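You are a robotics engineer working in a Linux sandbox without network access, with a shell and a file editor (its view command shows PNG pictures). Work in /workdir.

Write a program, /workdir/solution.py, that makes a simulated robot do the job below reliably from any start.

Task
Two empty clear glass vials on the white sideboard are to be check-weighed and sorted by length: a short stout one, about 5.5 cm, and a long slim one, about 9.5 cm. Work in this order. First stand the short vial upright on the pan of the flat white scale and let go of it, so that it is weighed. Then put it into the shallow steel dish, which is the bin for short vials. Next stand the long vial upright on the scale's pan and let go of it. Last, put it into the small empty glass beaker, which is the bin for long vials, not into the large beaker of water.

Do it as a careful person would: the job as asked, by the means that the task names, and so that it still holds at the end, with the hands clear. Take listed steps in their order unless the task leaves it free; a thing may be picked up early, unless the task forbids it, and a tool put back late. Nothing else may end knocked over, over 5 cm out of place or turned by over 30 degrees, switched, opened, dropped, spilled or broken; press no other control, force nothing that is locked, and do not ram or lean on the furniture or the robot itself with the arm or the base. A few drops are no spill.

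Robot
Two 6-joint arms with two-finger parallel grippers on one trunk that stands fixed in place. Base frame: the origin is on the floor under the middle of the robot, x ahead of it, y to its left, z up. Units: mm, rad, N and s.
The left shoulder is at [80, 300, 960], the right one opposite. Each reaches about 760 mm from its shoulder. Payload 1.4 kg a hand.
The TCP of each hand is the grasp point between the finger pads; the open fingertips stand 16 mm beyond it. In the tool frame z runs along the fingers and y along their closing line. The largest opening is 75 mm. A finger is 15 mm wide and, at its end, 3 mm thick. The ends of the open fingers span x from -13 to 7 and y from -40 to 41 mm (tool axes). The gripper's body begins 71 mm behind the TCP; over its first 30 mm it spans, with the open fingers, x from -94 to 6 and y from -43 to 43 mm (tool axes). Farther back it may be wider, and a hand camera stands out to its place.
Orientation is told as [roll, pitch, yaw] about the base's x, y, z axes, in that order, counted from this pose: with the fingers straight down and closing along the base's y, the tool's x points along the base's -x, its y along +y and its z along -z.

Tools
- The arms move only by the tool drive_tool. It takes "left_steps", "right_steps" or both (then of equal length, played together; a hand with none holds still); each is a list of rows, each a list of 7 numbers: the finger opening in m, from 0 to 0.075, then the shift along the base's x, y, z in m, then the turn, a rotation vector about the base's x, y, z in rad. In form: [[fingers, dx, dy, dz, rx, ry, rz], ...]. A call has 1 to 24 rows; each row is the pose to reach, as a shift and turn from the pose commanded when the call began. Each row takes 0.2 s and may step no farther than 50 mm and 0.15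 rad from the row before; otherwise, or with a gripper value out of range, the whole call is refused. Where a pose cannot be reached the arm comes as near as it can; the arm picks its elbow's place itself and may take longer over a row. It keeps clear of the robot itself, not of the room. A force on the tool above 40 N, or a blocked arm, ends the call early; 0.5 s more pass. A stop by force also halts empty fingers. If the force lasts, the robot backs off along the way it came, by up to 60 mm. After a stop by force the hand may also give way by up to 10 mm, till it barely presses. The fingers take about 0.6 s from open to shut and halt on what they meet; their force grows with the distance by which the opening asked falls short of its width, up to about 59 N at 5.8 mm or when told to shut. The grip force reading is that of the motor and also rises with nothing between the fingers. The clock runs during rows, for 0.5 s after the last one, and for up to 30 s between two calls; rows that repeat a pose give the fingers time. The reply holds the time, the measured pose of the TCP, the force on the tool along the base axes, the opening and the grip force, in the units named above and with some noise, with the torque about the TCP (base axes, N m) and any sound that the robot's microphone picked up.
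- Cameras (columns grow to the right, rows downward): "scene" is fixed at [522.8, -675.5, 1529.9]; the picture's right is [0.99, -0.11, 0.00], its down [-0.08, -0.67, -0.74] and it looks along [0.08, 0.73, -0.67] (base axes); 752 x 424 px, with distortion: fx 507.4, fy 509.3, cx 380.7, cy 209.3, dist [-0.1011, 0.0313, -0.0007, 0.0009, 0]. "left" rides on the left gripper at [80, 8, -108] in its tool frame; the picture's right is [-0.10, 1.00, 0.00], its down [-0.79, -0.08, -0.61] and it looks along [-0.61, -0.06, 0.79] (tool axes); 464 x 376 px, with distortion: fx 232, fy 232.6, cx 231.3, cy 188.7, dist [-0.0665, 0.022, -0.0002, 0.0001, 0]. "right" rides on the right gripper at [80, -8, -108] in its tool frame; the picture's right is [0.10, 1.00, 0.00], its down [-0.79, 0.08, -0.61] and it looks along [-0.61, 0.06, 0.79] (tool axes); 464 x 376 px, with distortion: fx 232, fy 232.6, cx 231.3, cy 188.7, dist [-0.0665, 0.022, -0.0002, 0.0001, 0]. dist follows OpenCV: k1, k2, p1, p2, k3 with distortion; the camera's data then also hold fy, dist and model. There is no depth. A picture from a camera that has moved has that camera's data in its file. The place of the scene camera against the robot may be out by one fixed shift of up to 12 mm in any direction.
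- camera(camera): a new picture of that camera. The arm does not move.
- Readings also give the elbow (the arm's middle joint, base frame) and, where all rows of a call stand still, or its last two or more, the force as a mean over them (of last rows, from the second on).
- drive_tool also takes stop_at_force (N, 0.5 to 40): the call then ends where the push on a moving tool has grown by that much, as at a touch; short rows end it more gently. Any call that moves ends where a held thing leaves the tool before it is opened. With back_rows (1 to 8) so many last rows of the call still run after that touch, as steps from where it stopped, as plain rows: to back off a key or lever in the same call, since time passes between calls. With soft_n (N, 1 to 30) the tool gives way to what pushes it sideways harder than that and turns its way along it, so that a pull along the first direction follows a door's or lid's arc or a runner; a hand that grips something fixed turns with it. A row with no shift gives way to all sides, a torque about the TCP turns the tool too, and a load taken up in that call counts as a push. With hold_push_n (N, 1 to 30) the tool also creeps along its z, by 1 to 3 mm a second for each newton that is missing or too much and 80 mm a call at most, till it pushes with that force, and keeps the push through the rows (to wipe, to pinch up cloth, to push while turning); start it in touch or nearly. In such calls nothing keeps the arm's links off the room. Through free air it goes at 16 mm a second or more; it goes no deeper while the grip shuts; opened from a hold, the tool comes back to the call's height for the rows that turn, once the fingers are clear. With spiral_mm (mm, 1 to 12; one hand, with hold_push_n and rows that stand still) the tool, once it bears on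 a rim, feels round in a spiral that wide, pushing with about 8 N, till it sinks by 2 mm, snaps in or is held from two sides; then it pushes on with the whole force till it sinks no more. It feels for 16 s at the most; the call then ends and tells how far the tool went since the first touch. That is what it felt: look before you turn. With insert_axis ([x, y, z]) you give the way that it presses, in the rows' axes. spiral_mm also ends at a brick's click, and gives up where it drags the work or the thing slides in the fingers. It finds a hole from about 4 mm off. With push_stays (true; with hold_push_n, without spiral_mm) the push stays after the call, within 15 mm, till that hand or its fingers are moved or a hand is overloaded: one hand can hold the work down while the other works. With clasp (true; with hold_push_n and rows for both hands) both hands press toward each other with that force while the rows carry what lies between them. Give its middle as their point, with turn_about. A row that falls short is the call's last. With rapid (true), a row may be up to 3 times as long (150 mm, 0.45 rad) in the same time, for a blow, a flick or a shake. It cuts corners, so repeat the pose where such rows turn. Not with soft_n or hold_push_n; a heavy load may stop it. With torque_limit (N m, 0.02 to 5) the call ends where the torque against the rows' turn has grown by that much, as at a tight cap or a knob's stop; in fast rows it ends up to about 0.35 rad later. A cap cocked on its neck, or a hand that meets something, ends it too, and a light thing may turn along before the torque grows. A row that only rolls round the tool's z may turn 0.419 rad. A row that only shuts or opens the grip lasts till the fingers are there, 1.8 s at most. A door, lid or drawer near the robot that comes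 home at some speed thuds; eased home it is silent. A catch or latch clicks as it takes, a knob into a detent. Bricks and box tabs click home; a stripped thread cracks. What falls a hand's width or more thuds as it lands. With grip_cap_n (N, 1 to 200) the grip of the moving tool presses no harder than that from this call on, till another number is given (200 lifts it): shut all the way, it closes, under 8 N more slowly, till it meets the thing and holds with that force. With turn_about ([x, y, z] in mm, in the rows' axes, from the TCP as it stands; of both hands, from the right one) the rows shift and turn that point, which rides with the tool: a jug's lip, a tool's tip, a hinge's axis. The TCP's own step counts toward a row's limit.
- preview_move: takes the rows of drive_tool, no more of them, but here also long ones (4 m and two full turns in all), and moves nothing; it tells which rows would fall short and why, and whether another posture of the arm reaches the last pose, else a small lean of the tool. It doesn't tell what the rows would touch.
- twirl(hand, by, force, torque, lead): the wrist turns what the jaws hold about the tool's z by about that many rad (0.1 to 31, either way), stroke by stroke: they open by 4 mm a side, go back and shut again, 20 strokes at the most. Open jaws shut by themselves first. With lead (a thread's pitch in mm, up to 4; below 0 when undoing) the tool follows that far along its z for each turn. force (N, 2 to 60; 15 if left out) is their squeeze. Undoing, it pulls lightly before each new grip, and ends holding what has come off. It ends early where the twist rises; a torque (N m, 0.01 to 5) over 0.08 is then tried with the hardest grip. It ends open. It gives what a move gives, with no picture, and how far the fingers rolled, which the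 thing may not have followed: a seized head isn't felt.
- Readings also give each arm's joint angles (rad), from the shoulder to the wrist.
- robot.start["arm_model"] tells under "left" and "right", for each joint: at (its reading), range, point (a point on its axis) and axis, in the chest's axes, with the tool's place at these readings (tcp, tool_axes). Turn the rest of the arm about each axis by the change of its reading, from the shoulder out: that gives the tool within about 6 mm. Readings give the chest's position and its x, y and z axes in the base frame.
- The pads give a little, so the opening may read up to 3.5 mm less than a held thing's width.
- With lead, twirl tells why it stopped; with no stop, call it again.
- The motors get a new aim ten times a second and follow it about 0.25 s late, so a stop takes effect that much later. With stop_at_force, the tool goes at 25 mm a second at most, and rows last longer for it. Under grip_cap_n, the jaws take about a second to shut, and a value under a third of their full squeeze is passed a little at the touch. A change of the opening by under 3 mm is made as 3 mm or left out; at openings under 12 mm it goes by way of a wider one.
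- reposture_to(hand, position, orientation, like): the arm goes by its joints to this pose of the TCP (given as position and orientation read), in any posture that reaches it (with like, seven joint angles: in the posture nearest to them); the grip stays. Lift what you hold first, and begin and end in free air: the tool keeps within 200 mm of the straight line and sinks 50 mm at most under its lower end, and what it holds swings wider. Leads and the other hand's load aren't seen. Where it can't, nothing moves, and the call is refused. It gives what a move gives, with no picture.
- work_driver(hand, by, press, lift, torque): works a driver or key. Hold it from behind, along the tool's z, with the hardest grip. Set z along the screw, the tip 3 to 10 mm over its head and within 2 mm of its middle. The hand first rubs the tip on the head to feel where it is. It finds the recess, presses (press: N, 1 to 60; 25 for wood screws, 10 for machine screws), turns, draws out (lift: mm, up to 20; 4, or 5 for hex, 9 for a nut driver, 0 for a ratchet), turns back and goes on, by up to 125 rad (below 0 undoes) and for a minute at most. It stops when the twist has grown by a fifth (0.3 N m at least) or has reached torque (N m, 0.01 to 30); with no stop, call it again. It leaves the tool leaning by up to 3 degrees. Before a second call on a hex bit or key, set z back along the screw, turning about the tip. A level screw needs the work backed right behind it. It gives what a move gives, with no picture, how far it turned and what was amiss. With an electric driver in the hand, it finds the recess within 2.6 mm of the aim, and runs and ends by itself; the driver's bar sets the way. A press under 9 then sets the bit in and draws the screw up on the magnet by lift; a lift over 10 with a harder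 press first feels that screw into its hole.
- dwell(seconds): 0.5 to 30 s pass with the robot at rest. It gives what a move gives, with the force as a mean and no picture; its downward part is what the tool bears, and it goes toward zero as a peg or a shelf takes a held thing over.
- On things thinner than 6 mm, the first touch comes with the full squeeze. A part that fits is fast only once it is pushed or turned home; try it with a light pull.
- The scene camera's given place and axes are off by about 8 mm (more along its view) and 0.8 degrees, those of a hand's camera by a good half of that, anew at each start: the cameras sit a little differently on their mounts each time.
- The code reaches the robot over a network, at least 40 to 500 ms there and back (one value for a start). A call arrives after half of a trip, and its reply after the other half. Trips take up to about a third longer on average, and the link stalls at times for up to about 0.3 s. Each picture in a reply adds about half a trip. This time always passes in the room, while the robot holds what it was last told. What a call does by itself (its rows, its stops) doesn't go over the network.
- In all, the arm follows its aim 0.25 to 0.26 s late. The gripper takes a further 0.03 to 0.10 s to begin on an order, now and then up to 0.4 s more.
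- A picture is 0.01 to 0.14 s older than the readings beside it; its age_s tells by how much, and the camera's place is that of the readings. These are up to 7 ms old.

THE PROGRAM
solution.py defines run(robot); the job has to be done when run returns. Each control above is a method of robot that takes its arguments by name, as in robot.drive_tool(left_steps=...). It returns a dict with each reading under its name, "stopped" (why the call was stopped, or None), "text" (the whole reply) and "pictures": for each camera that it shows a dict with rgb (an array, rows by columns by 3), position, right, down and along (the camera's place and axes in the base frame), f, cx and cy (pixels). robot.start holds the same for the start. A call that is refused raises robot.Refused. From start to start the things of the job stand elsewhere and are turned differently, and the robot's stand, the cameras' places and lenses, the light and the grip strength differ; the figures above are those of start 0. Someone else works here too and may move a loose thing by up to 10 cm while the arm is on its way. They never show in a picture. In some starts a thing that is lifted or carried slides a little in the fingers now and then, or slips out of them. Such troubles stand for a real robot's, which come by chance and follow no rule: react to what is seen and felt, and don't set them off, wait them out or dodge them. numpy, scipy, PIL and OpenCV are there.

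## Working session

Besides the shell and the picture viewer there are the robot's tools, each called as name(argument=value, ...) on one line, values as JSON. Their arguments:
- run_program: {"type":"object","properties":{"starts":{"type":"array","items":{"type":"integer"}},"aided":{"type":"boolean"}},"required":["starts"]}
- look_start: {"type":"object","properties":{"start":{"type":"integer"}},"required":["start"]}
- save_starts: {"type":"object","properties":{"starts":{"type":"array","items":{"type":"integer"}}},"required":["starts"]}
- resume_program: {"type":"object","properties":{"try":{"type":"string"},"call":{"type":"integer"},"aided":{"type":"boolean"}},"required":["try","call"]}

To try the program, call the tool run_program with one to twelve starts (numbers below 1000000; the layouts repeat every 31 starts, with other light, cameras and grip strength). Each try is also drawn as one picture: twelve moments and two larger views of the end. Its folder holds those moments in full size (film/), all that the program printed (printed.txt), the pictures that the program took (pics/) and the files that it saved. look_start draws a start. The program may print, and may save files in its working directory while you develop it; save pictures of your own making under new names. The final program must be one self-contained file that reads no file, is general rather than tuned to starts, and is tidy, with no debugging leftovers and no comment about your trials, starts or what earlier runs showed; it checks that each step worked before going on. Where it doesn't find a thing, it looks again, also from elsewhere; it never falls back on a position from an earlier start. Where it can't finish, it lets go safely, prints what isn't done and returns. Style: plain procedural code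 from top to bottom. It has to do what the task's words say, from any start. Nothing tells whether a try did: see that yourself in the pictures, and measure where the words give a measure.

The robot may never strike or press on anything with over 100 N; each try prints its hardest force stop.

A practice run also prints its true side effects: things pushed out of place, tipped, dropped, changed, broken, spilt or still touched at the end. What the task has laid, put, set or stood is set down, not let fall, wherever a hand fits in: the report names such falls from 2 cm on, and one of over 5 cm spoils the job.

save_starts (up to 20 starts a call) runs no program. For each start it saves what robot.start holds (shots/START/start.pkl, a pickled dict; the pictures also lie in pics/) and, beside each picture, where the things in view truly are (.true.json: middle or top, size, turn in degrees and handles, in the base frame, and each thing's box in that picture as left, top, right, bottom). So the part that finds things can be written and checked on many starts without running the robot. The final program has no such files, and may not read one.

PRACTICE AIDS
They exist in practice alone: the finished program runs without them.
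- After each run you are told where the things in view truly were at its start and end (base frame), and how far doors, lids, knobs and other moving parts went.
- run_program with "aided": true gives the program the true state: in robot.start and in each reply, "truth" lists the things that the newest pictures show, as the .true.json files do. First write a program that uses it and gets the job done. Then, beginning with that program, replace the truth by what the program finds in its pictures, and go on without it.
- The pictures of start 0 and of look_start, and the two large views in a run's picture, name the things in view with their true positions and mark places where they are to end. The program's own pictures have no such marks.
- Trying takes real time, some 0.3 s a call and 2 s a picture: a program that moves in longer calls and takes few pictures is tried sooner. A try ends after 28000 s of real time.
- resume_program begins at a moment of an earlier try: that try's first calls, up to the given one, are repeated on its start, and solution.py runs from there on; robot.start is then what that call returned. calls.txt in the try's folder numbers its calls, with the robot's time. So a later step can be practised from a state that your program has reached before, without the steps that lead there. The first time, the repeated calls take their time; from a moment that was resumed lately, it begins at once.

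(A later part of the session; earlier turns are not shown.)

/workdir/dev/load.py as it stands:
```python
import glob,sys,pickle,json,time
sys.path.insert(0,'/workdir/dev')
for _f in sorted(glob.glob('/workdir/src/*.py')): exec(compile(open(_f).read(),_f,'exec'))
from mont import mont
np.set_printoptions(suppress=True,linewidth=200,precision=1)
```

```bash
cd /workdir; cat src/35_cal.py src/40_plan.py
```

```text
# ---------------------------------------------------------------- calibration

def calibrate_mount(views):
    """How far the camera sits from its nominal place on the hand, from the tips of the wide open fingers."""
    light = np.max([view.light - np.percentile(view.light, 65) for view in views], 0)
    dark = cv2.morphologyEx((light < -0.55).astype(np.uint8), cv2.MORPH_OPEN, np.ones((2, 2)))
    _, parts = cv2.connectedComponents(dark)
    gripper = parts == np.bincount(parts[dark > 0]).argmax()
    view, tips = views[-1], []
    nominal = np.array([[4.6, -39.5, 12.9], [4.6, 40.9, 12.9]])
    for column, row in to_pixels(view, (nominal - view.lens_position) @ view.lens_axes).astype(int):
        rows, columns = np.nonzero(gripper[row - 24:row + 30, column - 30:column + 30])
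        if not len(rows) or rows.min() == 0:
            return np.zeros(3)
        tips.append([column - 30 + columns[rows <= rows.min() + 4].mean(), row - 24 + rows.min()])
    fit = least_squares(
        lambda mount: (to_pixels(view, (nominal - view.lens_position - mount) @ view.lens_axes) - tips).ravel(),
        np.zeros(3))
    return fit.x if abs(fit.fun).max() < 2.5 else np.zeros(3)


def rough_offsets(views):
    """The offsets of an arm's wrist joints and the x of the sideboard's front, from the top's two long edges."""
    wrists = grid(*[spread(9 * DEG, 1.2 * DEG)] * 3)
    fronts = np.arange(FRONT_NEAREST, FRONT_FARTHEST, 7.0)
    score = np.zeros((len(wrists), len(fronts))) - 0.004 * ((wrists / (6 * DEG)) ** 2).sum(1)[:, None]
    for view in views:
        base = placed(view, JOINT_SAG)
        probes = [placed(view, JOINT_SAG + DEG * joint) for joint in np.eye(6)[3:]]
        eyes = base.eye + wrists / DEG @ [probe.eye - base.eye for probe in probes]
        axes = spin(wrists / DEG @ [turn_between(base.axes, probe.axes) for probe in probes]) @ base.axes
        for image, depth, limit in ((3 * view.warmth, 0, 0.12), (view.light, TABLE_DEPTH, 0.2)):
            fall = np.clip(-7 * np.gradient(blur(image, 2.5), axis=0), -limit, limit) * (blur(view.free, 3) > 0.97)
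            points = grid(fronts + depth, base.eye[1] + spread(400, 32), [TABLE_Z])
            rays = np.float32(points - eyes[:, None]) @ np.float32(axes)
            score += sample(fall, to_pixels(view, rays)).reshape(len(wrists), len(fronts), -1).mean(2)
    best_wrist, best_front = np.unravel_index(score.argmax(), score.shape)
    return JOINT_SAG + np.r_[0, 0, 0, wrists[best_wrist]], fronts[best_front]


def find_edges(view, points, outward, tangents, channels, reach):
    """Seek steps up along 'outward' near model points: their pixels, normals and which ones were found."""
    pixels = project(view, points)
    along = project(view, points + tangents) - pixels
    normals = np.c_[-along[:, 1], along[:, 0]] / np.maximum(np.linalg.norm(along, axis=1), 1e-9)[:, None]
    normals *= np.sign(((project(view, points + outward) - pixels) * normals).sum(1))[:, None]
    offsets = spread(reach + 1, 0.25)
    probes = pixels[:, None] + normals[:, None] * offsets[:, None]
    values = np.where(channels[:, None], -3 * sample(view.warmth, probes), sample(view.light, probes))
    steps = (values[:, 8:] - values[:, :-8]) * (1 - 0.4 * (offsets[4:-4] / reach) ** 2)
    found = (sample(view.free, probes).min(1) > 0.99) & (steps.max(1) > 0.05)
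    return pixels + normals * offsets[4:-4][steps.argmax(1), None], normals, found


def landmark_edges(front, scale):
    """Points on the top's long edges and round the scale's display and button, for find_edges."""
    turn = np.arange(12) * np.pi / 6
    long, short = np.linspace(-26, 26, 8), np.linspace(-8, 8, 4)
    marks = np.vstack([grid([-97, -73], long, [0.3]), grid(short - 85, [-30, 30], [0.3]),
                       [-86, -55, 1.7] + 9.7 * heading(turn)])
    outward = heading(np.r_[[np.pi] * 8, [0] * 8, [-np.pi / 2, np.pi / 2] * 4, turn] + scale[2])
    edges = grid([front, front + TABLE_DEPTH], spread(480, 16), [TABLE_Z])
    at_front = edges[:, 0] == front
    points = np.vstack([edges, [scale[0], scale[1], PAN_Z] + marks @ spin(scale[2] * UP).T])
    outward = np.vstack([heading(np.where(at_front, 0, np.pi)), outward])
    return points, outward, np.cross(UP, outward), np.r_[at_front, np.zeros(len(marks), bool)]


def refine_offsets(job, views, scales):
    """Fit both arms' joint offsets, the sideboard's front and the scale's place to the edges in all views.

    For each view, 'scales' holds the place where the scale seems to stand in it.
    """
    def placed_by(values, view):
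        return placed(view, values[4:].reshape(2, 6)[HANDS.index(view.arm.hand)] * DEG)

    def model(values):
        return landmark_edges(values[0], values[1:4] * [1, 1, DEG])

    def misfit(values):
        points = model(values)[0]
        gaps = [((project(placed_by(values, view), points) - pixels) * normals).sum(1)[found]
                for view, (pixels, normals, found) in zip(views, edges)]
        gaps = np.concatenate(gaps) / softness
        return np.r_[0.5 * softness * np.sign(gaps) * np.sqrt(np.log1p(gaps ** 2)),
                     ((values[4:].reshape(2, 6) * DEG - JOINT_SAG) / JOINT_SCATTER).ravel()]

    values = np.r_[job.front, job.things["scale"] / [1, 1, DEG],
                   np.concatenate([job.arms[hand].offsets / DEG for hand in HANDS])]
    edges = [find_edges(view, *landmark_edges(job.front, scale), 5) for view, scale in zip(views, scales)]
    for softness, reach in ((6.0, 4), (1.6, 3), (1.2, 3), (1.2, 3)):
        values = least_squares(misfit, values, max_nfev=15).x
        edges = [find_edges(placed_by(values, view), *model(values), reach) for view in views]
    for hand, offsets in zip(HANDS, values[4:].reshape(2, 6)):
        job.arms[hand].offsets = offsets * DEG
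    job.front, job.things["scale"] = values[0], values[1:4] * [1, 1, DEG]


def calibrate(job, views):
    """Calibrate both arms on the sideboard's edges and the scale.  Tells whether the scale was found."""
    fronts = []
    for arm in job.arms.values():
        arm.offsets, front = rough_offsets([view for view in views if view.arm is arm])
        fronts.append(front)
    job.front = np.mean(fronts)
    views = [placed(view, view.arm.offsets) for view in views]
    finds = [search(job, [view], "scale", job.front + np.arange(100, 320, 3), spread(360, 3)) for view in views]
    sure = [place for place, score in finds if score > looks("scale").sure]
    if len(sure) < 2:
        return False
    scale = job.things["scale"] = np.median(sure, 0)
    refine_offsets(job, views, [place if np.linalg.norm(place - scale) < 30 else scale for place, _ in finds])
    return True
# ---------------------------------------------------------------- planning

def prisms(job, skip=()):
    """What stands in the room, in rows of x, y, yaw, half length, half width, rounding, top, hollow."""
    rows = [[job.front + TABLE_DEPTH / 2, 0, 0, TABLE_DEPTH / 2, 2000, 0, TABLE_Z, 0],
            [job.front + TABLE_DEPTH + 505, 0, 0, 500, 2000, 0, 3000, 0]]
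    for name in job.things:
        if name not in skip:
            rows.append([*prism_of(job, name), name == "dish"])
            if name in VIALS:
                rows[-1][6] += foot_of(job, name)[2] - TABLE_Z
    return np.array(rows, float)


def outline_gap(points, prism):
    """Level distance from points to a prism's outline, below 0 inside."""
    x, y, yaw, half_length, half_width, rounding = prism[:6]
    dx, dy = points[..., 0] - x, points[..., 1] - y
    along = abs(dx * np.cos(yaw) + dy * np.sin(yaw)) - half_length
    across = abs(dy * np.cos(yaw) - dx * np.sin(yaw)) - half_width
    return (np.hypot(np.maximum(along, 0), np.maximum(across, 0))
            + np.minimum(np.maximum(along, across), 0) - rounding)


def clearance(positions, axes, spheres, room):
    """The least distance from spheres that ride on the tool to the room, for each pose."""
    points = np.float32(positions[..., None, :] + spheres[..., :3] @ np.swapaxes(axes, -1, -2))
    least = np.inf
    for prism in np.float32(room):
        level, above = outline_gap(points, prism), points[..., 2] - prism[6]
        if prism[7]:
            level = abs(level + 1.5) - 1.5
        gap = np.hypot(np.maximum(level, 0), np.maximum(above, 0)) + np.minimum(np.maximum(level, above), 0)
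        least = np.minimum(least, (gap - spheres[..., 3]).min(-1))
    return least


def hand_spheres(hand, opening):
    """The fingers, the gripper's body and the camera as spheres (x, y, z, radius) in the tool's axes."""
    finger = np.array([[0, 2, 9, 7], [-5, 4, -12, 12], [-10, 6, -35, 17], [-15, 8, -58, 21]]) + [0, opening / 2, 0, 0]
    body = [[-20, -20, -88, 28], [-20, 20, -88, 28], [-43, 0, -130, 36], [-43, 0, -175, 44]]
    camera = [[88, 8 * SIDE[hand], -118, 18], [55, 6 * SIDE[hand], -120, 10], [20, 3 * SIDE[hand], -120, 12]]
    return np.vstack([finger, finger * [1, -1, 1, 1], body, camera])


def upright_in_tool(pitch):
    return np.stack([-np.sin(pitch), np.zeros(np.shape(pitch)), -np.cos(pitch)], -1)


def vial_spheres(held):
    heights = np.linspace(8, VIALS[held.name].length - 8, 5)
    return np.c_[held.foot + heights[:, None] * upright_in_tool(held.pitch), np.full(5, 14.0)]


def strain(gap, reach):
    """A cost that grows as a pose runs short of room or of reach; over IMPOSSIBLE where it has none."""
    return ((np.maximum(20 - gap, 0) / 5) ** 2 + (np.maximum(32 - reach, 0) / 7) ** 2
            + (np.maximum(10 - reach, 0) / 2) ** 2 + IMPOSSIBLE * (np.maximum(3 - gap, 0) + np.maximum(2 - reach, 0)))


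def other_hand(job, hand):
    """A prism round the other hand."""
    position, axes = true_pose(job, OTHER[hand])
    yaw = np.arctan2(axes[1, 1], axes[0, 1]) - np.pi / 2
    return [*(position - 130 * heading(yaw))[:2], yaw, 100, 0, 55, position[2] + 250, 0]


def pose_strain(job, hand, positions, axes, opening, skip=()):
    gap = clearance(positions, axes, hand_spheres(hand, opening), prisms(job, skip))
    return strain(gap, solve(job, hand, positions, axes)[1])


def pulled_in(job, hand, position, axes, margin=10):
    """The pose, drawn toward the shoulder until it is well in reach."""
    inward = -heading(bearing(arm_foot(hand), position))
    for _ in range(40):
        if solve(job, hand, position, axes)[1] > margin:
            break
        position = position + 4 * inward
    return position, axes


def moving_spheres(job, hand):
    arm = job.arms[hand]
    spheres = hand_spheres(hand, arm.held.width if arm.held else arm.opening)
    return np.vstack([spheres, vial_spheres(arm.held)]) if arm.held else spheres


def lost_hold(job, hand):
    """Whether a vial that the hand should hold has left its fingers."""
    held = job.arms[hand].held
    return bool(held) and job.reading[hand + "_grip_width"] < VIALS[held.name].width - 5


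def travel(job, hand, goal, step=40.0):
    """Go to a pose by the lowest way that leaves room, then tell whether the tool got there."""
    start, spheres = true_pose(job, hand), moving_spheres(job, hand)
    room = np.vstack([prisms(job), other_hand(job, hand)])
    lowest, routes = min(start[0][2], goal[0][2]), []
    for level in np.arange(lowest, max(lowest + 1, 1080), 20):
        for back in (0, 40):
            vias = [pulled_in(job, hand, np.r_[position[:2], max(level, position[2])]
                              - back * heading(bearing(arm_foot(hand), position)), axes)
                    for position, axes in (start, goal)]
            routes.append([via for via, end in zip(vias, (start, goal))
                           if np.linalg.norm(via[0] - end[0]) > 8] + [goal])

    def cost(route):
        positions, axes = between([start] + route, 10)
        reach = solve(job, hand, positions, axes)[1]
        gap = clearance(positions, axes, spheres, room)
        return (np.maximum(24 - gap, 0) ** 2 / 20 + 20 * np.maximum(3 - reach, 0) + 1).sum()

    for _ in range(3):
        if move(job, hand, min(routes, key=cost), step) or lost_hold(job, hand):
            break
        start = true_pose(job, hand)
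    return np.linalg.norm(true_pose(job, hand)[0] - goal[0]) < 25 and not lost_hold(job, hand)


def viewpoint(job, hand, point, yaw, distance, slope):
    """A free pose near the wished one that looks down on a point, with no clutter before or behind it."""
    options = grid(distance + np.arange(0, 141, 20), slope + spread(12 * DEG, 4 * DEG),
                   yaw + spread(40 * DEG, 8 * DEG), np.array([17, 22, 27]) * DEG)
    far, down, facing, below = options.T
    axes = tool_axes(CAMERA_LEVEL - down + below, facing)
    eyes = point + far[:, None] * (np.sin(down)[:, None] * UP - np.cos(down)[:, None] * heading(facing))
    positions = eyes - axes @ [80, 8 * SIDE[hand], -108]
    gaps = clearance(positions, axes, moving_spheres(job, hand), np.vstack([prisms(job), other_hand(job, hand)]))
    cost = strain(gaps - 10, solve(job, hand, positions, axes)[1])
    cost += (((options - [distance, slope, yaw, 22 * DEG]) / [50, 8 * DEG, 15 * DEG, 6 * DEG]) ** 2).sum(1)
    sight_lines = point + (spread(200, 25)[:, None, None] / far[:, None]) * (point - eyes)
    for name in job.things.keys() & CLUTTER:
        prism = prism_of(job, name)
        gap = np.hypot(np.maximum(outline_gap(sight_lines, prism), 0), np.maximum(sight_lines[..., 2] - prism[6], 0))
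        cost += (np.maximum(30 - gap.min(0), 0) / 13) ** 2
    return positions[cost.argmin()], axes[cost.argmin()]


def raised_pose(hand, inward, radius, height, pitch):
    """A pose high up in front of the shoulder, swung toward the other arm by an angle."""
    yaw = -SIDE[hand] * inward
    return arm_foot(hand) + radius * heading(yaw) + height * UP, tool_axes(pitch, yaw)


def stances(job, hand, target, name):
    """Ways to stand a hand by a vial's foot at a target, in rows of x, y, z, lean, yaw, opening and cost."""
    x, y, yaw = job.things[target]
    offsets, slack, leans, drops, openings = np.zeros((1, 2)), 1, [0], [0], [52, WIDE_OPEN]
    if target == "scale":
        centre, offsets, slack = np.r_[x, y, PAN_Z] + PAN_AHEAD * heading(yaw), grid(spread(36, 18), spread(40, 20)), 22
        leans = np.array([0, -0.25, -0.5]) * VIALS[name].tipping
    elif target == "dish":
        centre, offsets, slack = np.r_[x, y, DISH_FLOOR_Z], grid(spread(36, 18), spread(16, 16)), 18
        leans = np.array([0, -5, -10]) * DEG
    elif target == "beaker":
        centre, leans, drops, openings = np.r_[x, y, BEAKER_FLOOR_Z], np.arange(-8, 21, 4) * DEG, range(0, 31, 3), [34]
    else:
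        centre = foot_of(job, name)
    rows = []
    for spot, lean, drop, veer, opening in grid(range(len(offsets)), leans, drops, spread(40 * DEG, 10 * DEG), openings):
        offset = offsets[int(spot)]
        foot = centre + offset[0] * heading(yaw) + offset[1] * heading(yaw + np.pi / 2) + drop * UP
        facing = bearing(arm_foot(hand), foot) + veer
        if target == "beaker":
            foot = foot + (30 - drop / 2) * np.tan(lean) * heading(facing)
        cost = (offset @ offset / slack ** 2 + (lean / ((2 if target == "scale" else 5) * DEG)) ** 2 + (drop / 5) ** 2
                + (veer / (25 * DEG)) ** 2 + (opening < WIDE_OPEN) * (1 if target == name else -0.5))
        rows.append([*foot, lean, facing, opening, cost])
    return np.array(rows)


def stance_pose(stance, pitch, foot_in_tool):
    axes = tool_axes(pitch + stance[..., 3], stance[..., 4])
    return stance[..., :3] - (axes @ foot_in_tool[..., None])[..., 0], axes


def way_up(stance):
    """The direction of a vial's axis in a stance."""
    return np.cos(stance[..., 3:4]) * UP - np.sin(stance[..., 3:4]) * heading(stance[..., 4])


def way_back(stance):
    """From a vial to where the open hand stands clear of it and sees it between the fingers."""
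    return -STAND_OFF * heading(stance[..., 4]) + LIFT * UP


def way_out(stance, target):
    """From a stance to where the vial hangs clear above its target."""
    rise = LIFT + (BEAKER_RIM_Z - stance[..., 2:3] if target == "beaker" else 0)
    return rise * way_up(stance)


def stance_costs(job, hand, target, name, pitches, feet_in_tool):
    """The stances at a target, and what each costs for each of the ways to hold the vial."""
    table = stances(job, hand, target, name)
    costs = np.zeros((len(table), len(pitches)))
    for opening in np.unique(table[:, 5]):
        rows = table[:, 5] == opening
        stance = table[rows, None]
        position, axes = stance_pose(stance, pitches, feet_in_tool)
        shifts, skip = [0, way_out(stance, target)], [name, "beaker"]
        if target != "beaker":
            shifts, skip = shifts + [way_back(stance) / 2, way_back(stance)], [name]
        costs[rows] = stance[..., 6] + np.max(
            [pose_strain(job, hand, position + shift, axes, opening, skip) for shift in shifts], 0)
        if target == "beaker":
            costs[rows] += IMPOSSIBLE * np.maximum(BEAKER_RIM_Z + 9.5 - position[..., 2], 0)
    return table, costs


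def holds(name):
    """The ways to hold a vial: the tool's pitches, the vial's foot in the tool's axes and how ill each is liked."""
    grips = VIALS[name].grips
    pitches, heights = grid(np.arange(38, 71, 4) * DEG, grips).T
    liking = ((pitches / DEG - 44) / 14) ** 2 + (heights - grips[0]) / 4
    return pitches, -heights[:, None] * upright_in_tool(pitches), liking


def onward_costs(job, name, target):
    """A function that tells, for stances at a target, how hard it is to go on from there to the vial's bin."""
    if target != "scale":
        return lambda table: np.zeros(len(table))
    pitches, feet, _ = holds(name)
    costs = {}
    for hand in HANDS:
        table, taking = stance_costs(job, hand, target, name, pitches, feet)
        total = (taking + stance_costs(job, hand, dict(STEPS)[name], name, pitches, feet)[1].min(0)).min(1)
        for stance, cost in zip(table, total):
            costs[tuple(stance[:2])] = min(cost, costs.get(tuple(stance[:2]), np.inf))
    spots, values = np.array(list(costs)), np.array(list(costs.values()))
    return lambda table: values[np.linalg.norm(table[:, None, :2] - spots, axis=2).argmin(1)]


def plan_transfer(job, name, target, hands, onward):
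    """The hand, stance, pitch and grip height that best suit both taking a vial and its target."""
    pitches, feet, liking = holds(name)
    plans = []
    for hand in hands:
        table, taking = stance_costs(job, hand, name, name, pitches, feet)
        there, setting = stance_costs(job, hand, target, name, pitches, feet)
        total = taking.min(0) + (setting + onward(there)[:, None]).min(0) + liking
        best = total.argmin()
        plans.append(SimpleNamespace(cost=total[best], name=name, hand=hand, pitch=pitches[best], foot=feet[best],
                                     stance=table[taking[:, best].argmin()]))
    return min(plans, key=lambda plan: plan.cost)


def plan_setting(job, held, target, onward):
    """The best stance at a target for a vial as it sits in the fingers, and its cost."""
    table, costs = stance_costs(job, held.hand, target, held.name, np.array([held.pitch]), held.foot[None])
    best = (costs[:, 0] + np.minimum(onward(table), 30)).argmin()
    return table[best], costs[best, 0]
```

```bash
cd /workdir; cat src/50_job.py
```

```text
# ---------------------------------------------------------------- looking round

def park(job, hand):
    goal = raised_pose(hand, -10 * DEG, 340, 1020, 23 * DEG)
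    if np.linalg.norm(true_pose(job, hand)[0] - goal[0]) > 25:
        travel(job, hand, goal)


def survey(job, hand, turn=0):
    """Views of the sideboard from high up, the first one with the fingers wide open."""
    views = []
    for opening, inward, radius, height, pitch in ((WIDE_OPEN, 4, 370, 1090, 23), (3, 30, 370, 1090, 23),
                                                   (3, 16, 420, 1040, 16)):
        job.arms[hand].opening = opening
        poses = [raised_pose(hand, (inward + turn) * DEG, radius, height, (pitch + more) * DEG) for more in (0, 4, 8, 12)]
        travel(job, hand, max(poses, key=lambda pose: min(solve(job, hand, *pose)[1], 12)))
        views.append(look(job, hand))
    park(job, hand)
    return views


def take_stock(job):
    """Calibrate the arms and find the things on the sideboard.  Gives the names of those that are missing."""
    first = {hand: make_view(job, hand, job.robot.start["pictures"][hand]) for hand in HANDS}
    for hand in HANDS:
        move(job, hand, [(true_pose(job, hand)[0] + [-20, 0, 70], tool_axes(0.1, 0.0))], 40)
        park(job, hand)
    views = []
    for turn in (0, 9, -9):
        for hand in HANDS:
            views += survey(job, hand, turn)
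            job.arms[hand].mount = calibrate_mount([first[hand], views[-3]])
        job.things = {}
        if calibrate(job, views):
            views = [placed(view, view.arm.offsets) for view in views]
            for name in list(SHAPES)[1:]:
                find(job, views, name)
        missing = {name for step in STEPS for name in step} - job.things.keys()
        if not missing:
            break
    return missing


def look_down_on(job, hand, name, yaw):
    """A view of a thing from close by and above, taken along a yaw."""
    x, y, turn = job.things[name]
    if name in VIALS:
        point, distance = foot_of(job, name) + VIALS[name].length / 2 * UP, 220
    else:
        point, distance = np.r_[x, y, (TABLE_Z + SHAPES[name][3]) / 2] - 50 * (name == "scale") * heading(turn), 240
    travel(job, hand, viewpoint(job, hand, point, yaw, distance, 42 * DEG))
    return look(job, hand)


def spot(job, hand, name):
    """Fix a thing's place from close by; if it is gone, look from elsewhere.  Tells whether it was found."""
    for attempt, veer in enumerate(np.array([0, 20, -20, 0, 20]) * DEG):
        last = job.things[name]
        if relocate(job, [look_down_on(job, hand, name, bearing(arm_foot(hand), last) + veer)], name):
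            if np.linalg.norm((job.things[name] - last)[:2]) < 20:
                return True
        elif attempt % 2:
            park(job, hand)
            views = [view for each in HANDS if not job.arms[each].held for view in survey(job, each, 4 * attempt)]
            find(job, views, name)
    return False


# ---------------------------------------------------------------- taking a vial

def back_off(job, hand, stance):
    """Open the fingers, first only a little, then take the hand up and back."""
    arm = job.arms[hand]
    arm.held = None
    set_fingers(job, hand, min(stance[5], max(job.reading[hand + "_grip_width"], 20) + 10))
    arm.opening = stance[5]
    position, axes = true_pose(job, hand)
    above = position + (LIFT if stance[5] > 40 else 42) * UP
    for _ in range(3):
        if move(job, hand, [(above, axes), (above - STAND_OFF * heading(stance[4]), axes)], 15):
            break


def take(job, plan, faintest):
    """Close the fingers round a vial and lift it.  Gives how it is held, or None if that did not work.

    The hand gives up on its way in where the vial shows less clearly than 'faintest'.
    """
    hand, name, stance, arm = plan.hand, plan.name, plan.stance, job.arms[plan.hand]
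    arm.opening = stance[5]
    position, axes = stance_pose(stance, plan.pitch, plan.foot)
    if not travel(job, hand, (position + way_back(stance), axes), 30):
        return None
    for between_fingers in (False, True):
        aside, score = sight(job, look(job, hand), name)
        if score < faintest:
            if between_fingers:
                back_off(job, hand, stance)
            return None
        if score > looks(name).sure:
            position, job.things[name] = position + aside, job.things[name] + aside
        if np.linalg.norm(position - true_pose(job, hand)[0]) > 3:
            move(job, hand, [(position, axes)], 15)
    if np.linalg.norm(settle(job, hand, position)) > 9:
        back_off(job, hand, stance)
        return None
    foot = foot_of(job, name)
    width = set_fingers(job, hand, 0, 3, grip_cap_n=GRIP_FORCE)
    if job.reading["stopped"] or not VIALS[name].width - 1.6 < width < 1.5 * VIALS[name].width:
        back_off(job, hand, stance)
        return None
    position, axes = true_pose(job, hand)
    arm.held = SimpleNamespace(name=name, hand=hand, width=width, pitch=np.arctan2(-axes[2, 0], -axes[2, 2]),
                               foot=(foot - position) @ axes * [1, 0, 1])
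    del job.things[name]
    move(job, hand, [(position + LIFT * UP, axes)], 12)
    return arm.held


# ---------------------------------------------------------------- setting a vial down

def held_foot(job, held):
    position, axes = true_pose(job, held.hand)
    return position + axes @ held.foot


def update_grip(job, held):
    """Measure how far the vial has slid down in the fingers."""
    up = upright_in_tool(held.pitch)
    held.foot = held.foot - (measure_grip(job, held, look(job, held.hand)) + held.foot @ up) * up


def update_lean(job, held, view, with_place):
    """Measure from the side how the vial has turned in the fingers, and if asked for, where it is."""
    ahead, height = tool_plane(held.pitch) @ held.foot
    held.pitch, seen_ahead = measure_lean(job, held, view)
    held.foot = np.array([seen_ahead if with_place else ahead, height]) @ tool_plane(held.pitch)


def bin_moved(job, hand, view, target, facing):
    """Check a bin's place in a view from the side, which also fixes how far off it is along a facing."""
    last = job.things[target]
    if not relocate(job, [view], target) or np.linalg.norm((job.things[target] - last)[:2]) > 20:
        job.things[target] = last
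        if not spot(job, hand, target) or np.linalg.norm((job.things[target] - last)[:2]) > 15:
            return True
    across = heading(bearing(view.eye, last) + np.pi / 2)
    shift = (pin_down(job, [view], target, last)[0] - last) * [1, 1, 0]
    job.things[target] = last + np.clip((shift @ across) / (heading(facing) @ across), -14, 14) * heading(facing)
    return False


def hover(job, held, target, onward):
    """Bring the vial above its target while the other hand watches from the side.  Gives the stance there."""
    hand, watcher = held.hand, OTHER[held.hand]
    job.arms[watcher].opening = 3
    for _ in range(5):
        stance, cost = plan_setting(job, held, target, onward)
        if cost > IMPOSSIBLE and target != "scale":
            return None
        position, axes = stance_pose(stance, held.pitch, held.foot)
        if not travel(job, hand, (position + way_out(stance, target), axes), 20):
            return None
        point = (held_foot(job, held) + stance[:3]) / 2 + 15 * UP
        travel(job, watcher, viewpoint(job, watcher, point, stance[4] + SIDE[hand] * 80 * DEG, 220, 24 * DEG))
        beside = look(job, watcher)
        if lost_hold(job, hand):
            return None
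        pitch, foot, last = held.pitch, held.foot, job.things[target]
        update_grip(job, held)
        update_lean(job, held, beside, target == "beaker")
        if target != "scale" and bin_moved(job, watcher, beside, target, stance[4]):
            park(job, watcher)
        elif abs(held.pitch - pitch) < 0.35 * VIALS[held.name].tipping and abs((held.foot - foot) @ tool_plane(pitch)[1]) < 8:
            return stance + np.r_[(job.things[target] - last)[:2], np.zeros(5)]
    return None


def feel_down(job, hand, position, axes):
    """Lower the tool to a pose and on in small steps, until the vial bears on what is under it."""
    move(job, hand, [(position + 7 * UP, axes)], 10)
    heights = [true_pose(job, hand)[0][2]]
    while len(heights) < 16 and not lost_hold(job, hand):
        nudge(job, hand, -3 * UP)
        heights.append(true_pose(job, hand)[0][2])
        steps = int(np.interp(heights[-1] - position[2], [-3, 9], [2, 4]))
        if len(heights) > steps and heights[-1 - steps] - heights[-1] < 0.6 * steps:
            return True
    return False


def lower_into_beaker(job, hand, stance, position, axes):
    """Take the vial's foot through the beaker's mouth and on down.  Tells whether nothing was in its way."""
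    at_rim = position + (BEAKER_RIM_Z - stance[2]) / way_up(stance)[2] * way_up(stance)
    for goal in (at_rim + 9 * way_up(stance), at_rim - 16 * way_up(stance), position + UP):
        move(job, hand, [(goal, axes)], 10)
        if lost_hold(job, hand) or settle(job, hand, goal)[2] < -7:
            return False
    return True


def set_down(job, held, target, onward):
    """Set the held vial down at a target and let go of it.  Tells whether that was done."""
    hand = held.hand
    for attempts_left in (2, 1, 0):
        stance = hover(job, held, target, onward)
        if stance is None:
            return False
        position, axes = stance_pose(stance, held.pitch, held.foot)
        if target == "beaker":
            down = lower_into_beaker(job, hand, stance, position, axes)
        else:
            down = feel_down(job, hand, position, axes)
        if lost_hold(job, hand):
            return False
        if down and target == "scale" and attempts_left:
            lean = measure_lean(job, held, look(job, OTHER[hand]))[0] - held.pitch
            down = abs(stance[3] - lean) < 0.6 * VIALS[held.name].tipping
        if down:
            job.things[held.name] = held_foot(job, held) * [1, 1, 0]
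            back_off(job, hand, stance)
            return True
        move(job, hand, [(position + way_out(stance, target), axes)], 12)
    return False


def let_go(job, held):
    """Open the hand where it is, and note where the vial has to be sought."""
    job.things[held.name] = held_foot(job, held) * [1, 1, 0]
    axes = true_pose(job, held.hand)[1]
    back_off(job, held.hand, np.r_[np.zeros(4), np.arctan2(-axes[0, 1], axes[1, 1]), 40])


# ---------------------------------------------------------------- the job

def is_at(job, hand, name, target):
    """Look whether a vial stands on the scale, or is in its bin."""
    if target == "scale":
        job.robot.dwell(seconds=1.5)
        if sight(job, look(job, hand), name)[1] > looks(name).sure:
            return True
        view = look_down_on(job, hand, name, bearing(arm_foot(hand), job.things[name]))
        return pin_down(job, [view], name, job.things[name])[1] > looks(name).sure
    view = look_down_on(job, hand, target, bearing(arm_foot(hand), job.things[target]))
    return relocate(job, [view], target)


def transfer(job, name, target):
    """Take a vial to a target and check that it is there; try again where that fails."""
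    onward = onward_costs(job, name, target)
    for attempt in range(6):
        hand = plan_transfer(job, name, target, HANDS, onward).hand
        park(job, OTHER[hand])
        job.arms[hand].opening = 3
        if not spot(job, hand, target) or not spot(job, hand, name):
            return False
        plan = plan_transfer(job, name, target, [hand], onward)
        held = take(job, plan, 0.08 if attempt else 0.16) if plan.cost < IMPOSSIBLE else None
        if not held:
            continue
        if not lost_hold(job, hand):
            update_grip(job, held)
            if set_down(job, held, target, onward):
                if is_at(job, hand, name, target):
                    return True
                continue
        if lost_hold(job, hand) or not set_down(job, held, "scale", onward):
            let_go(job, held)
    return False


def run(robot):
    job = SimpleNamespace(robot=robot, reading=robot.start, arms={}, things={}, front=FRONT_NEAREST)
    for hand in HANDS:
        job.arms[hand] = SimpleNamespace(hand=hand, first_joints=read_joints(job, hand), offsets=JOINT_SAG,
                                         mount=np.zeros(3), aim=read_pose(job, hand), way=np.zeros(6),
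                                         opening=WIDE_OPEN, held=None)
    missing = take_stock(job)
    steps = list(STEPS)
    while steps and not missing and transfer(job, *steps[0]):
        steps.pop(0)
    for hand in HANDS:
        park(job, hand)
    if missing:
        print("Not found:", ", ".join(sorted(missing)))
    for name, target in steps:
        print(f"Not done: {name} to the {target}")
    if not steps:
        print("Done: both vials are weighed and sorted.")
```

```bash
cd /workdir; cat dev/data.py dev/rec.py dev/build.py dev/show.py; cat dev/rep.py; ls runs | tail -50; df -h . | tail -1
```

```text
# shots(pattern): every camera call of dbg runs, with calibrated job snapshot, truth and caller chain
exec(open('/workdir/dev/load.py').read())
import copy,os
TN={'short vial':'short glass vial','long vial':'slim glass vial','dish':'steel dish','beaker':'small beaker','scale':'kitchen scale','large beaker':'large beaker','cleaner':'ultrasonic cleaner'}
def shots(*patterns):
  for pattern in patterns:
    for d in sorted(glob.glob('/workdir/runs/'+pattern)):
        P=pickle.load(open(d+'/log.pkl','rb')); T={t['name']:t for t in P['start'].get('truth') or []}; reading=P['start']; k=0
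        L=P['log']; cal=[e['job'] for e in L if e['name']=='note' and e['fn']=='calibrate'][-1]
        stock=[e['job'] for e in L if e['name']=='note' and e['fn']=='plan_transfer'][0]
        first={}
        for e in L:
            if e['name']!='note':
                for t in e['out'].get('truth') or []: first.setdefault(t['name'],t)
        T={**first,**T}
        for i,e in enumerate(L):
            if e['name']=='note': continue
            k+=1; o=e['out']; T.update({t['name']:t for t in o.get('truth') or []})
            if e['name']!='camera': reading=o; continue
            fns=[s.split(':')[0] for s in e['stack'][:-1]]
            j=copy.deepcopy(e['job']); j['things'].pop('large beaker',0); stock['things'].pop('large beaker',0); job=SimpleNamespace(reading=reading,**j)
            if 'take_stock' in fns:
                job.things=dict(stock['things']); job.front=stock['front']
                for h in HANDS: job.arms[h].offsets=cal['arms'][h].offsets; job.arms[h].mount=cal['arms'][h].mount
            hand=e['kw']['camera']
            nxt=[]
            for x in L[i+1:]:
                if x['name']!='note': break
                nxt.append(x)
            s=SimpleNamespace(run=d.split('/')[-1].replace('_start','_'),k=k,fns=fns,job=job,hand=hand,T=dict(T),notes=nxt,picture=o['pictures'][hand])
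            s.view=lambda s=s: make_view(s.job,s.hand,s.picture)
            s.true=lambda n,s=s: np.r_[s.T[TN[n]]['centre'][:2],s.T[TN[n]].get('yaw',0)*DEG]
            held=[a.held for a in job.arms.values() if a.held]; s.held=held[0] if held else None
            yield s
import pickle as _pk, sys as _sys, time as _time, traceback as _tb
_run = run
_LOG = []
def _snap(j): return _pk.loads(_pk.dumps({k: v for k, v in vars(j).items() if k in ('arms', 'things', 'front')})) if j else None
class _Rec:
    def __init__(s, robot):
        s.r = robot; s.start = robot.start; s.Refused = robot.Refused; s.job = None
    def __getattr__(s, name):
        def call(**kw):
            f = _sys._getframe(1); st = []
            while f and f.f_code.co_name != 'run':
                if 'job' in f.f_locals: s.job = f.f_locals['job']
                if f.f_code.co_name != '_w': st.append('%s:%d' % (f.f_code.co_name, f.f_lineno))
                f = f.f_back
            out = getattr(s.r, name)(**kw)
            _LOG.append(dict(name=name, kw=kw, out=dict(out), stack=st[::-1], job=_snap(s.job)))
            return out
        return call
def _fmt(x):
    if isinstance(x, (np.ndarray, float, np.floating)): return str(np.round(np.float64(x), 2 if np.size(x) == 1 else 1))
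    if isinstance(x, tuple): return '(' + ' '.join(_fmt(y) for y in x) + ')'
    if isinstance(x, SimpleNamespace): return '{' + ' '.join('%s=%s' % (k, _fmt(v)) for k, v in vars(x).items() if k in ('cost', 'hand', 'pitch', 'foot', 'width', 'stance')) + '}'
    return str(x)
def _wrap(n):
    fn = globals()[n]
    def _w(job, *a, **k):
        t = _time.process_time(); r = fn(job, *a, **k)
        _LOG.append(dict(name='note', fn=n, args=[x for x in a if isinstance(x, str)], result=_pk.loads(_pk.dumps(r)), job=_snap(job), caller=_sys._getframe(1).f_code.co_name,
                         text='%s %s -> %s %s' % (n, ' '.join(x for x in a if isinstance(x, str)), _fmt(r), '' if _time.process_time() - t < 2 else '%.0fs' % (_time.process_time() - t))))
        return r
    globals()[n] = _w
for _n in 'calibrate search find relocate spot sight take plan_transfer plan_setting measure_lean measure_grip update_lean update_grip pressing bin_moved pin_down hover feel_down lower_into_beaker settle set_down let_go is_at transfer travel'.split() + globals().get('_EXTRA', []):
    if _n in globals(): _wrap(_n)
def run(robot):
    np.set_printoptions(suppress=True, linewidth=200)
    try: _run(_Rec(robot))
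    finally: _pk.dump(dict(start=dict(robot.start), log=_LOG), open('log.pkl', 'wb'))
import sys,glob
mode=sys.argv[1] if len(sys.argv)>1 else ''
s='\n\n'.join(open(f).read() for f in sorted(glob.glob('/workdir/src/*.py')))
if mode=='aid': s+='\n\n'+open('/workdir/dev/aid.py').read()
if mode: s+='\n\n'+open('/workdir/dev/rec.py').read()
open('/workdir/solution.py','w').write(s); compile(s,'solution.py','exec')
# usage: show.py COLS SCALE rundir:k ...   (k = call index as in trace.py)
import pickle,sys,cv2
sys.path.insert(0,'/workdir/dev')
from mont import mont
ims=[];C={}
for a in sys.argv[3:]:
    d,ks=a.split(':')
    if d not in C: C={d:[e for e in pickle.load(open('/workdir/runs/'+d+'/log.pkl','rb'))['log'] if e['name']!='note']}
    for k in ks.split(','):
        e=C[d][int(k)-1]; c=e['kw']['camera']; i=e['out']['pictures'][c]['rgb'][...,::-1]
        i=(i[::-1,::-1] if c!='scene' else i).copy(); cv2.putText(i,d.split('start')[1]+':'+k+c[0],(5,15),0,.5,(0,255,255),1); ims.append(i)
mont(ims,int(sys.argv[1]),float(sys.argv[2]))
# usage: rep.py LEVEL rundirs : judge aided runs from the logged truth. LEVEL 0 one line, 1 key events, 2 all notes
import pickle,sys,re,numpy as np
exec(open('/workdir/dev/load.py').read())
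TN={'short vial':'short glass vial','long vial':'slim glass vial','dish':'steel dish','beaker':'small beaker','scale':'kitchen scale'}
lvl=int(sys.argv[1])
for d in sys.argv[2:]:
    P=pickle.load(open(d+'/log.pkl','rb')); T={t['name']:t for t in P['start'].get('truth') or []}; T0=dict(T); k=0; reading=P['start']; ev=[]; flags=[]; holdref=None; prevfn=None; last=-1
    C=lambda n:np.array(T[TN[n]]['centre'],float) if TN[n] in T else np.full(3,np.nan)
    tilt=lambda n:T[TN[n]]['tilt'] if TN[n] in T else -1
    footz=lambda n:T[TN[n]]['foot_top_z'][0] if TN[n] in T else -1
    for e in P['log']:
        if e['name']!='note':
            k+=1; o=e['out']; prev=dict(T); T.update({t['name']:t for t in o.get('truth') or []}); [T0.setdefault(n,t) for n,t in T.items()]
            if e['name']!='camera': reading=o
            where='/'.join(s.split(':')[0] for s in e['stack'][1:-1])
            if o.get('stopped') or re.search('out of reach|microphone|thud|clink',o['text']):
                m=re.search(r'[^\n]*(out of reach|microphone|thud|clink)[^\n]*',o['text']); ev.append((1,'%d ! %s %s %s'%(k,where,(o.get('stopped') or '')[:60],m[0][:130] if m else '')))
                flags.append('stop' if o.get('stopped') else 'reach' if 'reach' in m[0] else 'sound')
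            held=[a.held for a in e['job']['arms'].values() if a.held] if e['job'] else []
            for n,t in TN.items():
                if t in prev and not(held and held[0].name==n):
                    s=np.array(T[t]['centre'])-prev[t]['centre']
                    if np.linalg.norm(s)>(3 if n in VIALS else 1.5) or abs(T[t]['tilt']-prev[t]['tilt'])>3: ev.append((1,'%d   %s shifts %s tilt %d->%d in %s'%(k,n,s,prev[t]['tilt'],T[t]['tilt'],where)))
                    if n not in VIALS and np.linalg.norm(s)>2: flags.append(n+'%d'%np.linalg.norm(s))
            if 'back_off' in where and e['stack'][-2].startswith('set_fingers') and 'set_down' in where and last_held:
                n=last_held.name; p=prev.get(TN[n]); 
                if p: ev.append((1,'%d release %s foot %.0f->%.0f tilt %d->%d'%(k,n,p['foot_top_z'][0],footz(n),p['tilt'],tilt(n)))); flags.append('r%d/%d'%(p['foot_top_z'][0]-footz(n),p['tilt']))
            if held: last_held=held[0]
            continue
        fn=e['fn']; j=e['job']; x=''; L=2
        if fn in('search','pin_down','travel','settle','pressing','measure_grip') : L=3 if not(fn=='travel' and not e['result']) else 1
        if fn in('find','relocate','spot','sight') and e['args'][-1] in TN and e['args'][-1] in j['things']:
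            n=e['args'][-1]; x='err %s'%(j['things'][n][:2]-C(n)[:2])
            if n=='dish' and TN[n] in T: x+=' %.0f°'%((j['things'][n][2]/DEG-T[TN[n]]['yaw']+90)%180-90)
            if np.linalg.norm(j['things'][n][:2]-C(n)[:2])>9: L=1
        if fn=='search': last=max(e['result'][1],last if prevfn=='pin_down' else -1)
        prevfn=fn
        if fn=='sight' and e['result'][1]<0.18: L=1; flags.append('weak%.2f'%e['result'][1])
        if fn in('find','relocate'): x+=' score %.2f'%last
        if fn in('take','update_lean','update_grip','hover','feel_down','lower_into_beaker'):
            for a in j['arms'].values():
                if a.held and TN[a.held.name] in T:
                    h=a.held; p,R=true_pose(SimpleNamespace(reading=reading,arms=j['arms']),h.hand); up=R@upright_in_tool(h.pitch); F=spin(np.arctan2(-R[0,1],R[1,1])*UP)
                    x='err(ahead,side,up) %s tilt est %.0f true %d foot %.0f'%((p+R@h.foot+up*VIALS[h.name].length/2-C(h.name))@F,np.arccos(up[2])/DEG,tilt(h.name),footz(h.name))
                    er=(p+R@h.foot+up*VIALS[h.name].length/2-C(h.name))@F
                    if abs(er).max()>9 or abs(np.arccos(up[2])/DEG-tilt(h.name))>5: L=1
                    if fn=='lower_into_beaker': L=1
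                    if fn=='lower_into_beaker': x+=' vial-beaker %s'%((C(h.name)-C('beaker'))@F)[:2]
        if fn in('find','relocate','spot','sight','take','hover','feel_down','lower_into_beaker','set_down','is_at','transfer','calibrate') and (e['result'] is None or (isinstance(e['result'],(bool,np.bool_)) and not e['result'])): L=1; flags.append('NO:'+fn)
        if fn in('bin_moved',) and e['result']: L=1; flags.append('YES:'+fn)
        if fn=='let_go': L=1; flags.append('let_go')
        ev.append((L,'%d %s %s'%(k,e['text'],x)))
    ok=''
    if T:
        s=(C('short vial')-C('dish'))@spin(T[TN['dish']]['yaw']*DEG*UP); b=C('long vial')-C('beaker')
        ok='OK' if abs(s[0])<68 and abs(s[1])<48 and footz('short vial')<808 and np.hypot(*b[:2])<24 and footz('long vial')<808 and tilt('beaker')<5 and tilt('long vial')<40 else 'FAIL'
        ok+=' t%d/%d'%(tilt('short vial'),tilt('long vial'))
    print('==',d.split('/')[-1],ok,k,'calls',*flags)
    for L,t in ev:
        if L<=lvl: print('  ',t)
003_start1
004_start1
004_start2
005_start2
005_start3
005_start5
005_start6
006_start0
006_start6
007_start1
007_start10
007_start11
007_start18
007_start19
007_start26
007_start30
007_start4
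007_start6
007_start7
007_start8
007_start9
008_start0
009_start1
009_start11
009_start12
009_start13
009_start14
009_start15
009_start2
009_start6
009_start8
009_start9
010_start12
010_start14
010_start8
011_start1
011_start11
011_start12
011_start18
011_start19
011_start3
011_start30
011_start5
011_start6
011_start8
/dev/vda        252G  3.6G   78G   5% /
```

```bash
cd /workdir; python3 dev/rep.py 2 runs/011_start12 | cut -c1-200 | head -90
```

```text
== 011_start12 OK t0/0 267 calls NO:feel_down NO:feel_down NO:feel_down NO:set_down NO:feel_down NO:feel_down NO:feel_down NO:set_down let_go r0/0 r0/9 r0/1 r2/0 beaker3
   18 calibrate  -> True 4s 
   18 find cleaner -> True   score 0.31
   18 find bottle -> True   score 0.49
   18 find second bottle -> True   score 0.39
   18 find dish -> True 9s err [3.8 1. ] -4° score 0.71
   18 find beaker -> True  err [ 7.8 -3. ] score 0.66
   18 find long vial -> True 2s err [4.8 0. ] score 0.58
   18 find short vial -> True 2s err [2.8 1. ] score 0.42
   18 plan_transfer short vial scale -> {cost=10.18 hand=left pitch=1.01 foot=[27.1 -0.  17. ] stance=[543.8  48.  800.    0.   -0.3  75.    0.2]}  
   20 relocate scale -> True  err [ 0.4 -1.6] score 0.67
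   20 spot left scale -> True  err [ 0.4 -1.6]
   22 relocate short vial -> True  err [4.3 1. ] score 0.30
   22 spot left short vial -> True  err [4.3 1. ]
   22 plan_transfer short vial scale -> {cost=10.18 hand=left pitch=1.01 foot=[27.1 -0.  17. ] stance=[545.3  48.  800.    0.   -0.3  75.    0.2]}  
   24 sight short vial -> ([-2.4 -6.3 -0. ] 0.23)  err [4.3 1. ]
   26 sight short vial -> ([1.9 4.9 0. ] 0.28)  err [ 1.9 -5.3]
   28   short vial shifts [-4.  1.  1.] tilt 0->0 in take/set_fingers
   29 take  -> {hand=left width=20.5 pitch=1.0 foot=[24.8 -0.  16.8]}  err(ahead,side,up) [8.4 1.5 0.1] tilt est 0 true 0 foot 827
   30 update_grip  -> None  err(ahead,side,up) [  8.4   1.6 -27.9] tilt est 0 true 0 foot 827
   30 plan_setting scale -> ([662.3  -1.7 818.    0.   -0.5  52.    3. ] 3.79)  
   35 update_grip  -> None  err(ahead,side,up) [ 10.3   2.3 -42.4] tilt est 0 true 0 foot 872
   35 measure_lean  -> (1.0 0.74)  
   35 update_lean  -> None  err(ahead,side,up) [ 10.3   2.3 -42.4] tilt est 0 true 0 foot 872
   35 plan_setting scale -> ([662.3  -1.7 818.    0.   -0.5  52.    3. ] 4.55)  
   39 update_grip  -> None  err(ahead,side,up) [ 11.2   2.9 -39. ] tilt est 0 true 0 foot 884
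   39 measure_lean  -> (1.0 0.74)  
   39 update_lean  -> None  err(ahead,side,up) [ 11.2   2.9 -39. ] tilt est 0 true 0 foot 884
   39 hover scale -> [662.3  -1.7 818.    0.   -0.5  52.    3. ]  err(ahead,side,up) [ 11.2   2.9 -39. ] tilt est 0 true 0 foot 884
   55 feel_down left -> False  err(ahead,side,up) [  9.2   1.7 -40.9] tilt est 0 true 0 foot 818
   56 plan_setting scale -> ([662.3  -1.7 818.    0.   -0.5  52.    3. ] 4.4)  
   60 update_grip  -> None  err(ahead,side,up) [ 10.1   1.2 -40.3] tilt est 0 true 0 foot 884
   60 measure_lean  -> (1.0 0.74)  
   60 update_lean  -> None  err(ahead,side,up) [ 10.1   1.2 -40.3] tilt est 0 true 0 foot 884
   60 hover scale -> [662.3  -1.7 818.    0.   -0.5  52.    3. ]  err(ahead,side,up) [ 10.1   1.2 -40.3] tilt est 0 true 0 foot 884
   76 feel_down left -> False  err(ahead,side,up) [  8.9   2.2 -40.9] tilt est 0 true 0 foot 818
   77 plan_setting scale -> ([662.3  -1.7 818.    0.   -0.5  52.    3. ] 4.4)  
   81 update_grip  -> None  err(ahead,side,up) [ 11.1   1.1 -37.5] tilt est 0 true 1 foot 884
   81 measure_lean  -> (1.0 0.74)  
   81 update_lean  -> None  err(ahead,side,up) [ 11.1   1.1 -37.5] tilt est 0 true 1 foot 884
   81 hover scale -> [662.3  -1.7 818.    0.   -0.5  52.    3. ]  err(ahead,side,up) [ 11.1   1.1 -37.5] tilt est 0 true 1 foot 884
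   97 feel_down left -> False  err(ahead,side,up) [  8.8   1.2 -38.9] tilt est 0 true 1 foot 818
   98 set_down scale -> False  
   98 plan_setting scale -> ([662.3  -1.7 818.    0.   -0.5  52.    3. ] 4.26)  
   102 update_grip  -> None  err(ahead,side,up) [ 10.5   2.2 -39.8] tilt est 0 true 1 foot 883
   102 measure_lean  -> (1.0 0.74)  
   102 update_lean  -> None  err(ahead,side,up) [ 10.5   2.2 -39.8] tilt est 0 true 1 foot 883
   102 hover scale -> [662.3  -1.7 818.    0.   -0.5  52.    3. ]  err(ahead,side,up) [ 10.5   2.2 -39.8] tilt est 0 true 1 foot 883
   118 feel_down left -> False  err(ahead,side,up) [  8.5   1.4 -41. ] tilt est 0 true 1 foot 818
   119 plan_setting scale -> ([662.3  -1.7 818.    0.   -0.5  52.    3. ] 4.4)  
   123 update_grip  -> None  err(ahead,side,up) [ 10.2   1.8 -39.1] tilt est 0 true 0 foot 882
   123 measure_lean  -> (1.0 0.74)  
   123 update_lean  -> None  err(ahead,side,up) [ 10.2   1.8 -39.1] tilt est 0 true 0 foot 882
   123 hover scale -> [662.3  -1.7 818.    0.   -0.5  52.    3. ]  err(ahead,side,up) [ 10.2   1.8 -39.1] tilt est 0 true 0 foot 882
   139 feel_down left -> False  err(ahead,side,up) [  8.3   2.4 -41.1] tilt est 0 true 0 foot 818
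   140 plan_setting scale -> ([662.3  -1.7 818.    0.   -0.5  52.    3. ] 4.4)  
   144 update_grip  -> None  err(ahead,side,up) [ 10.6   1.  -39.3] tilt est 0 true 0 foot 885
   144 measure_lean  -> (1.0 0.74)  
   144 update_lean  -> None  err(ahead,side,up) [ 10.6   1.  -39.3] tilt est 0 true 0 foot 885
   144 hover scale -> [662.3  -1.7 818.    0.   -0.5  52.    3. ]  err(ahead,side,up) [ 10.6   1.  -39.3] tilt est 0 true 0 foot 885
   160 feel_down left -> False  err(ahead,side,up) [  9.    1.7 -41. ] tilt est 1 true 1 foot 818
   161 set_down scale -> False  
   162   short vial shifts [  0.   0. -64.] tilt 1->0 in let_go/back_off/set_fingers
   163 let_go  -> None  
   163 plan_transfer short vial scale -> {cost=9.83 hand=right pitch=0.94 foot=[25.9 -0.  18.8] stance=[661.3  -0.6 818.    0.    0.5  75.    0. ]}  
   166 relocate scale -> True  err [-1.1  1.4] score 0.72
   166 spot right scale -> True  err [-1.1  1.4]
   168 relocate short vial -> True  err [-1.7  1.9] score 0.43
   168 spot right short vial -> True  err [-1.7  1.9]
   168 plan_transfer short vial scale -> {cost=9.83 hand=right pitch=0.94 foot=[25.9 -0.  18.8] stance=[649.3   3.9 818.    0.    0.5  75.    0. ]}  
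   170 sight short vial -> ([ 1.1 -2.   0. ] 0.37)  err [-1.7  1.9]
   172 sight short vial -> ([ 1.5 -2.6 -0. ] 0.41)  err [-0.5 -0.1]
   175 take  -> {hand=right width=28.4 pitch=0.93 foot=[23.1  0.  18.9]}  err(ahead,side,up) [-0.  -2.7  1.2] tilt est 0 true 0 foot 842
   176 update_grip  -> None  err(ahead,side,up) [-0.  -2.7  1.2] tilt est 0 true 0 foot 842
   176 plan_setting scale -> ([660.8   1.3 818.    0.    0.5  52.    3. ] 3.84)  
   180 update_grip  -> None  err(ahead,side,up) [ 0.7 -2.2 -0.3] tilt est 1 true 1 foot 841
   180 measure_lean  -> (0.93 1.35)  
   180 update_lean  -> None  err(ahead,side,up) [ 0.7 -2.2 -0.3] tilt est 1 true 1 foot 841
   180 hover scale -> [660.8   1.3 818.    0.    0.5  52.    3. ]  err(ahead,side,up) [ 0.7 -2.2 -0.3] tilt est 1 true 1 foot 841
   185 feel_down right -> True  err(ahead,side,up) [-0.4 -1.7 -1.9] tilt est 0 true 0 foot 818
   186 measure_lean  -> (0.93 1.35)  
   187 release short vial foot 818->818 tilt 0->0
   188 set_down scale -> True  
   190 sight short vial -> ([-0.4  0.7  0. ] 0.36)  err [ 0.5 -1.6]
   190 is_at right short vial scale -> True  
   190 transfer short vial scale -> True 8s 
   190 plan_transfer short vial dish -> {cost=5.06 hand=left pitch=1.01 foot=[31.4 -0.  19.6] stance=[662.5   1.4 818.    0.   -0.5  75.    0. ]}  
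   193 relocate dish -> True  err [0.8 4. ] 0° score 0.77
   193 spot left dish -> True  err [0.8 4. ] 0°
   195 relocate short vial -> True  err [ 3.5 -1.6] score 0.37
```

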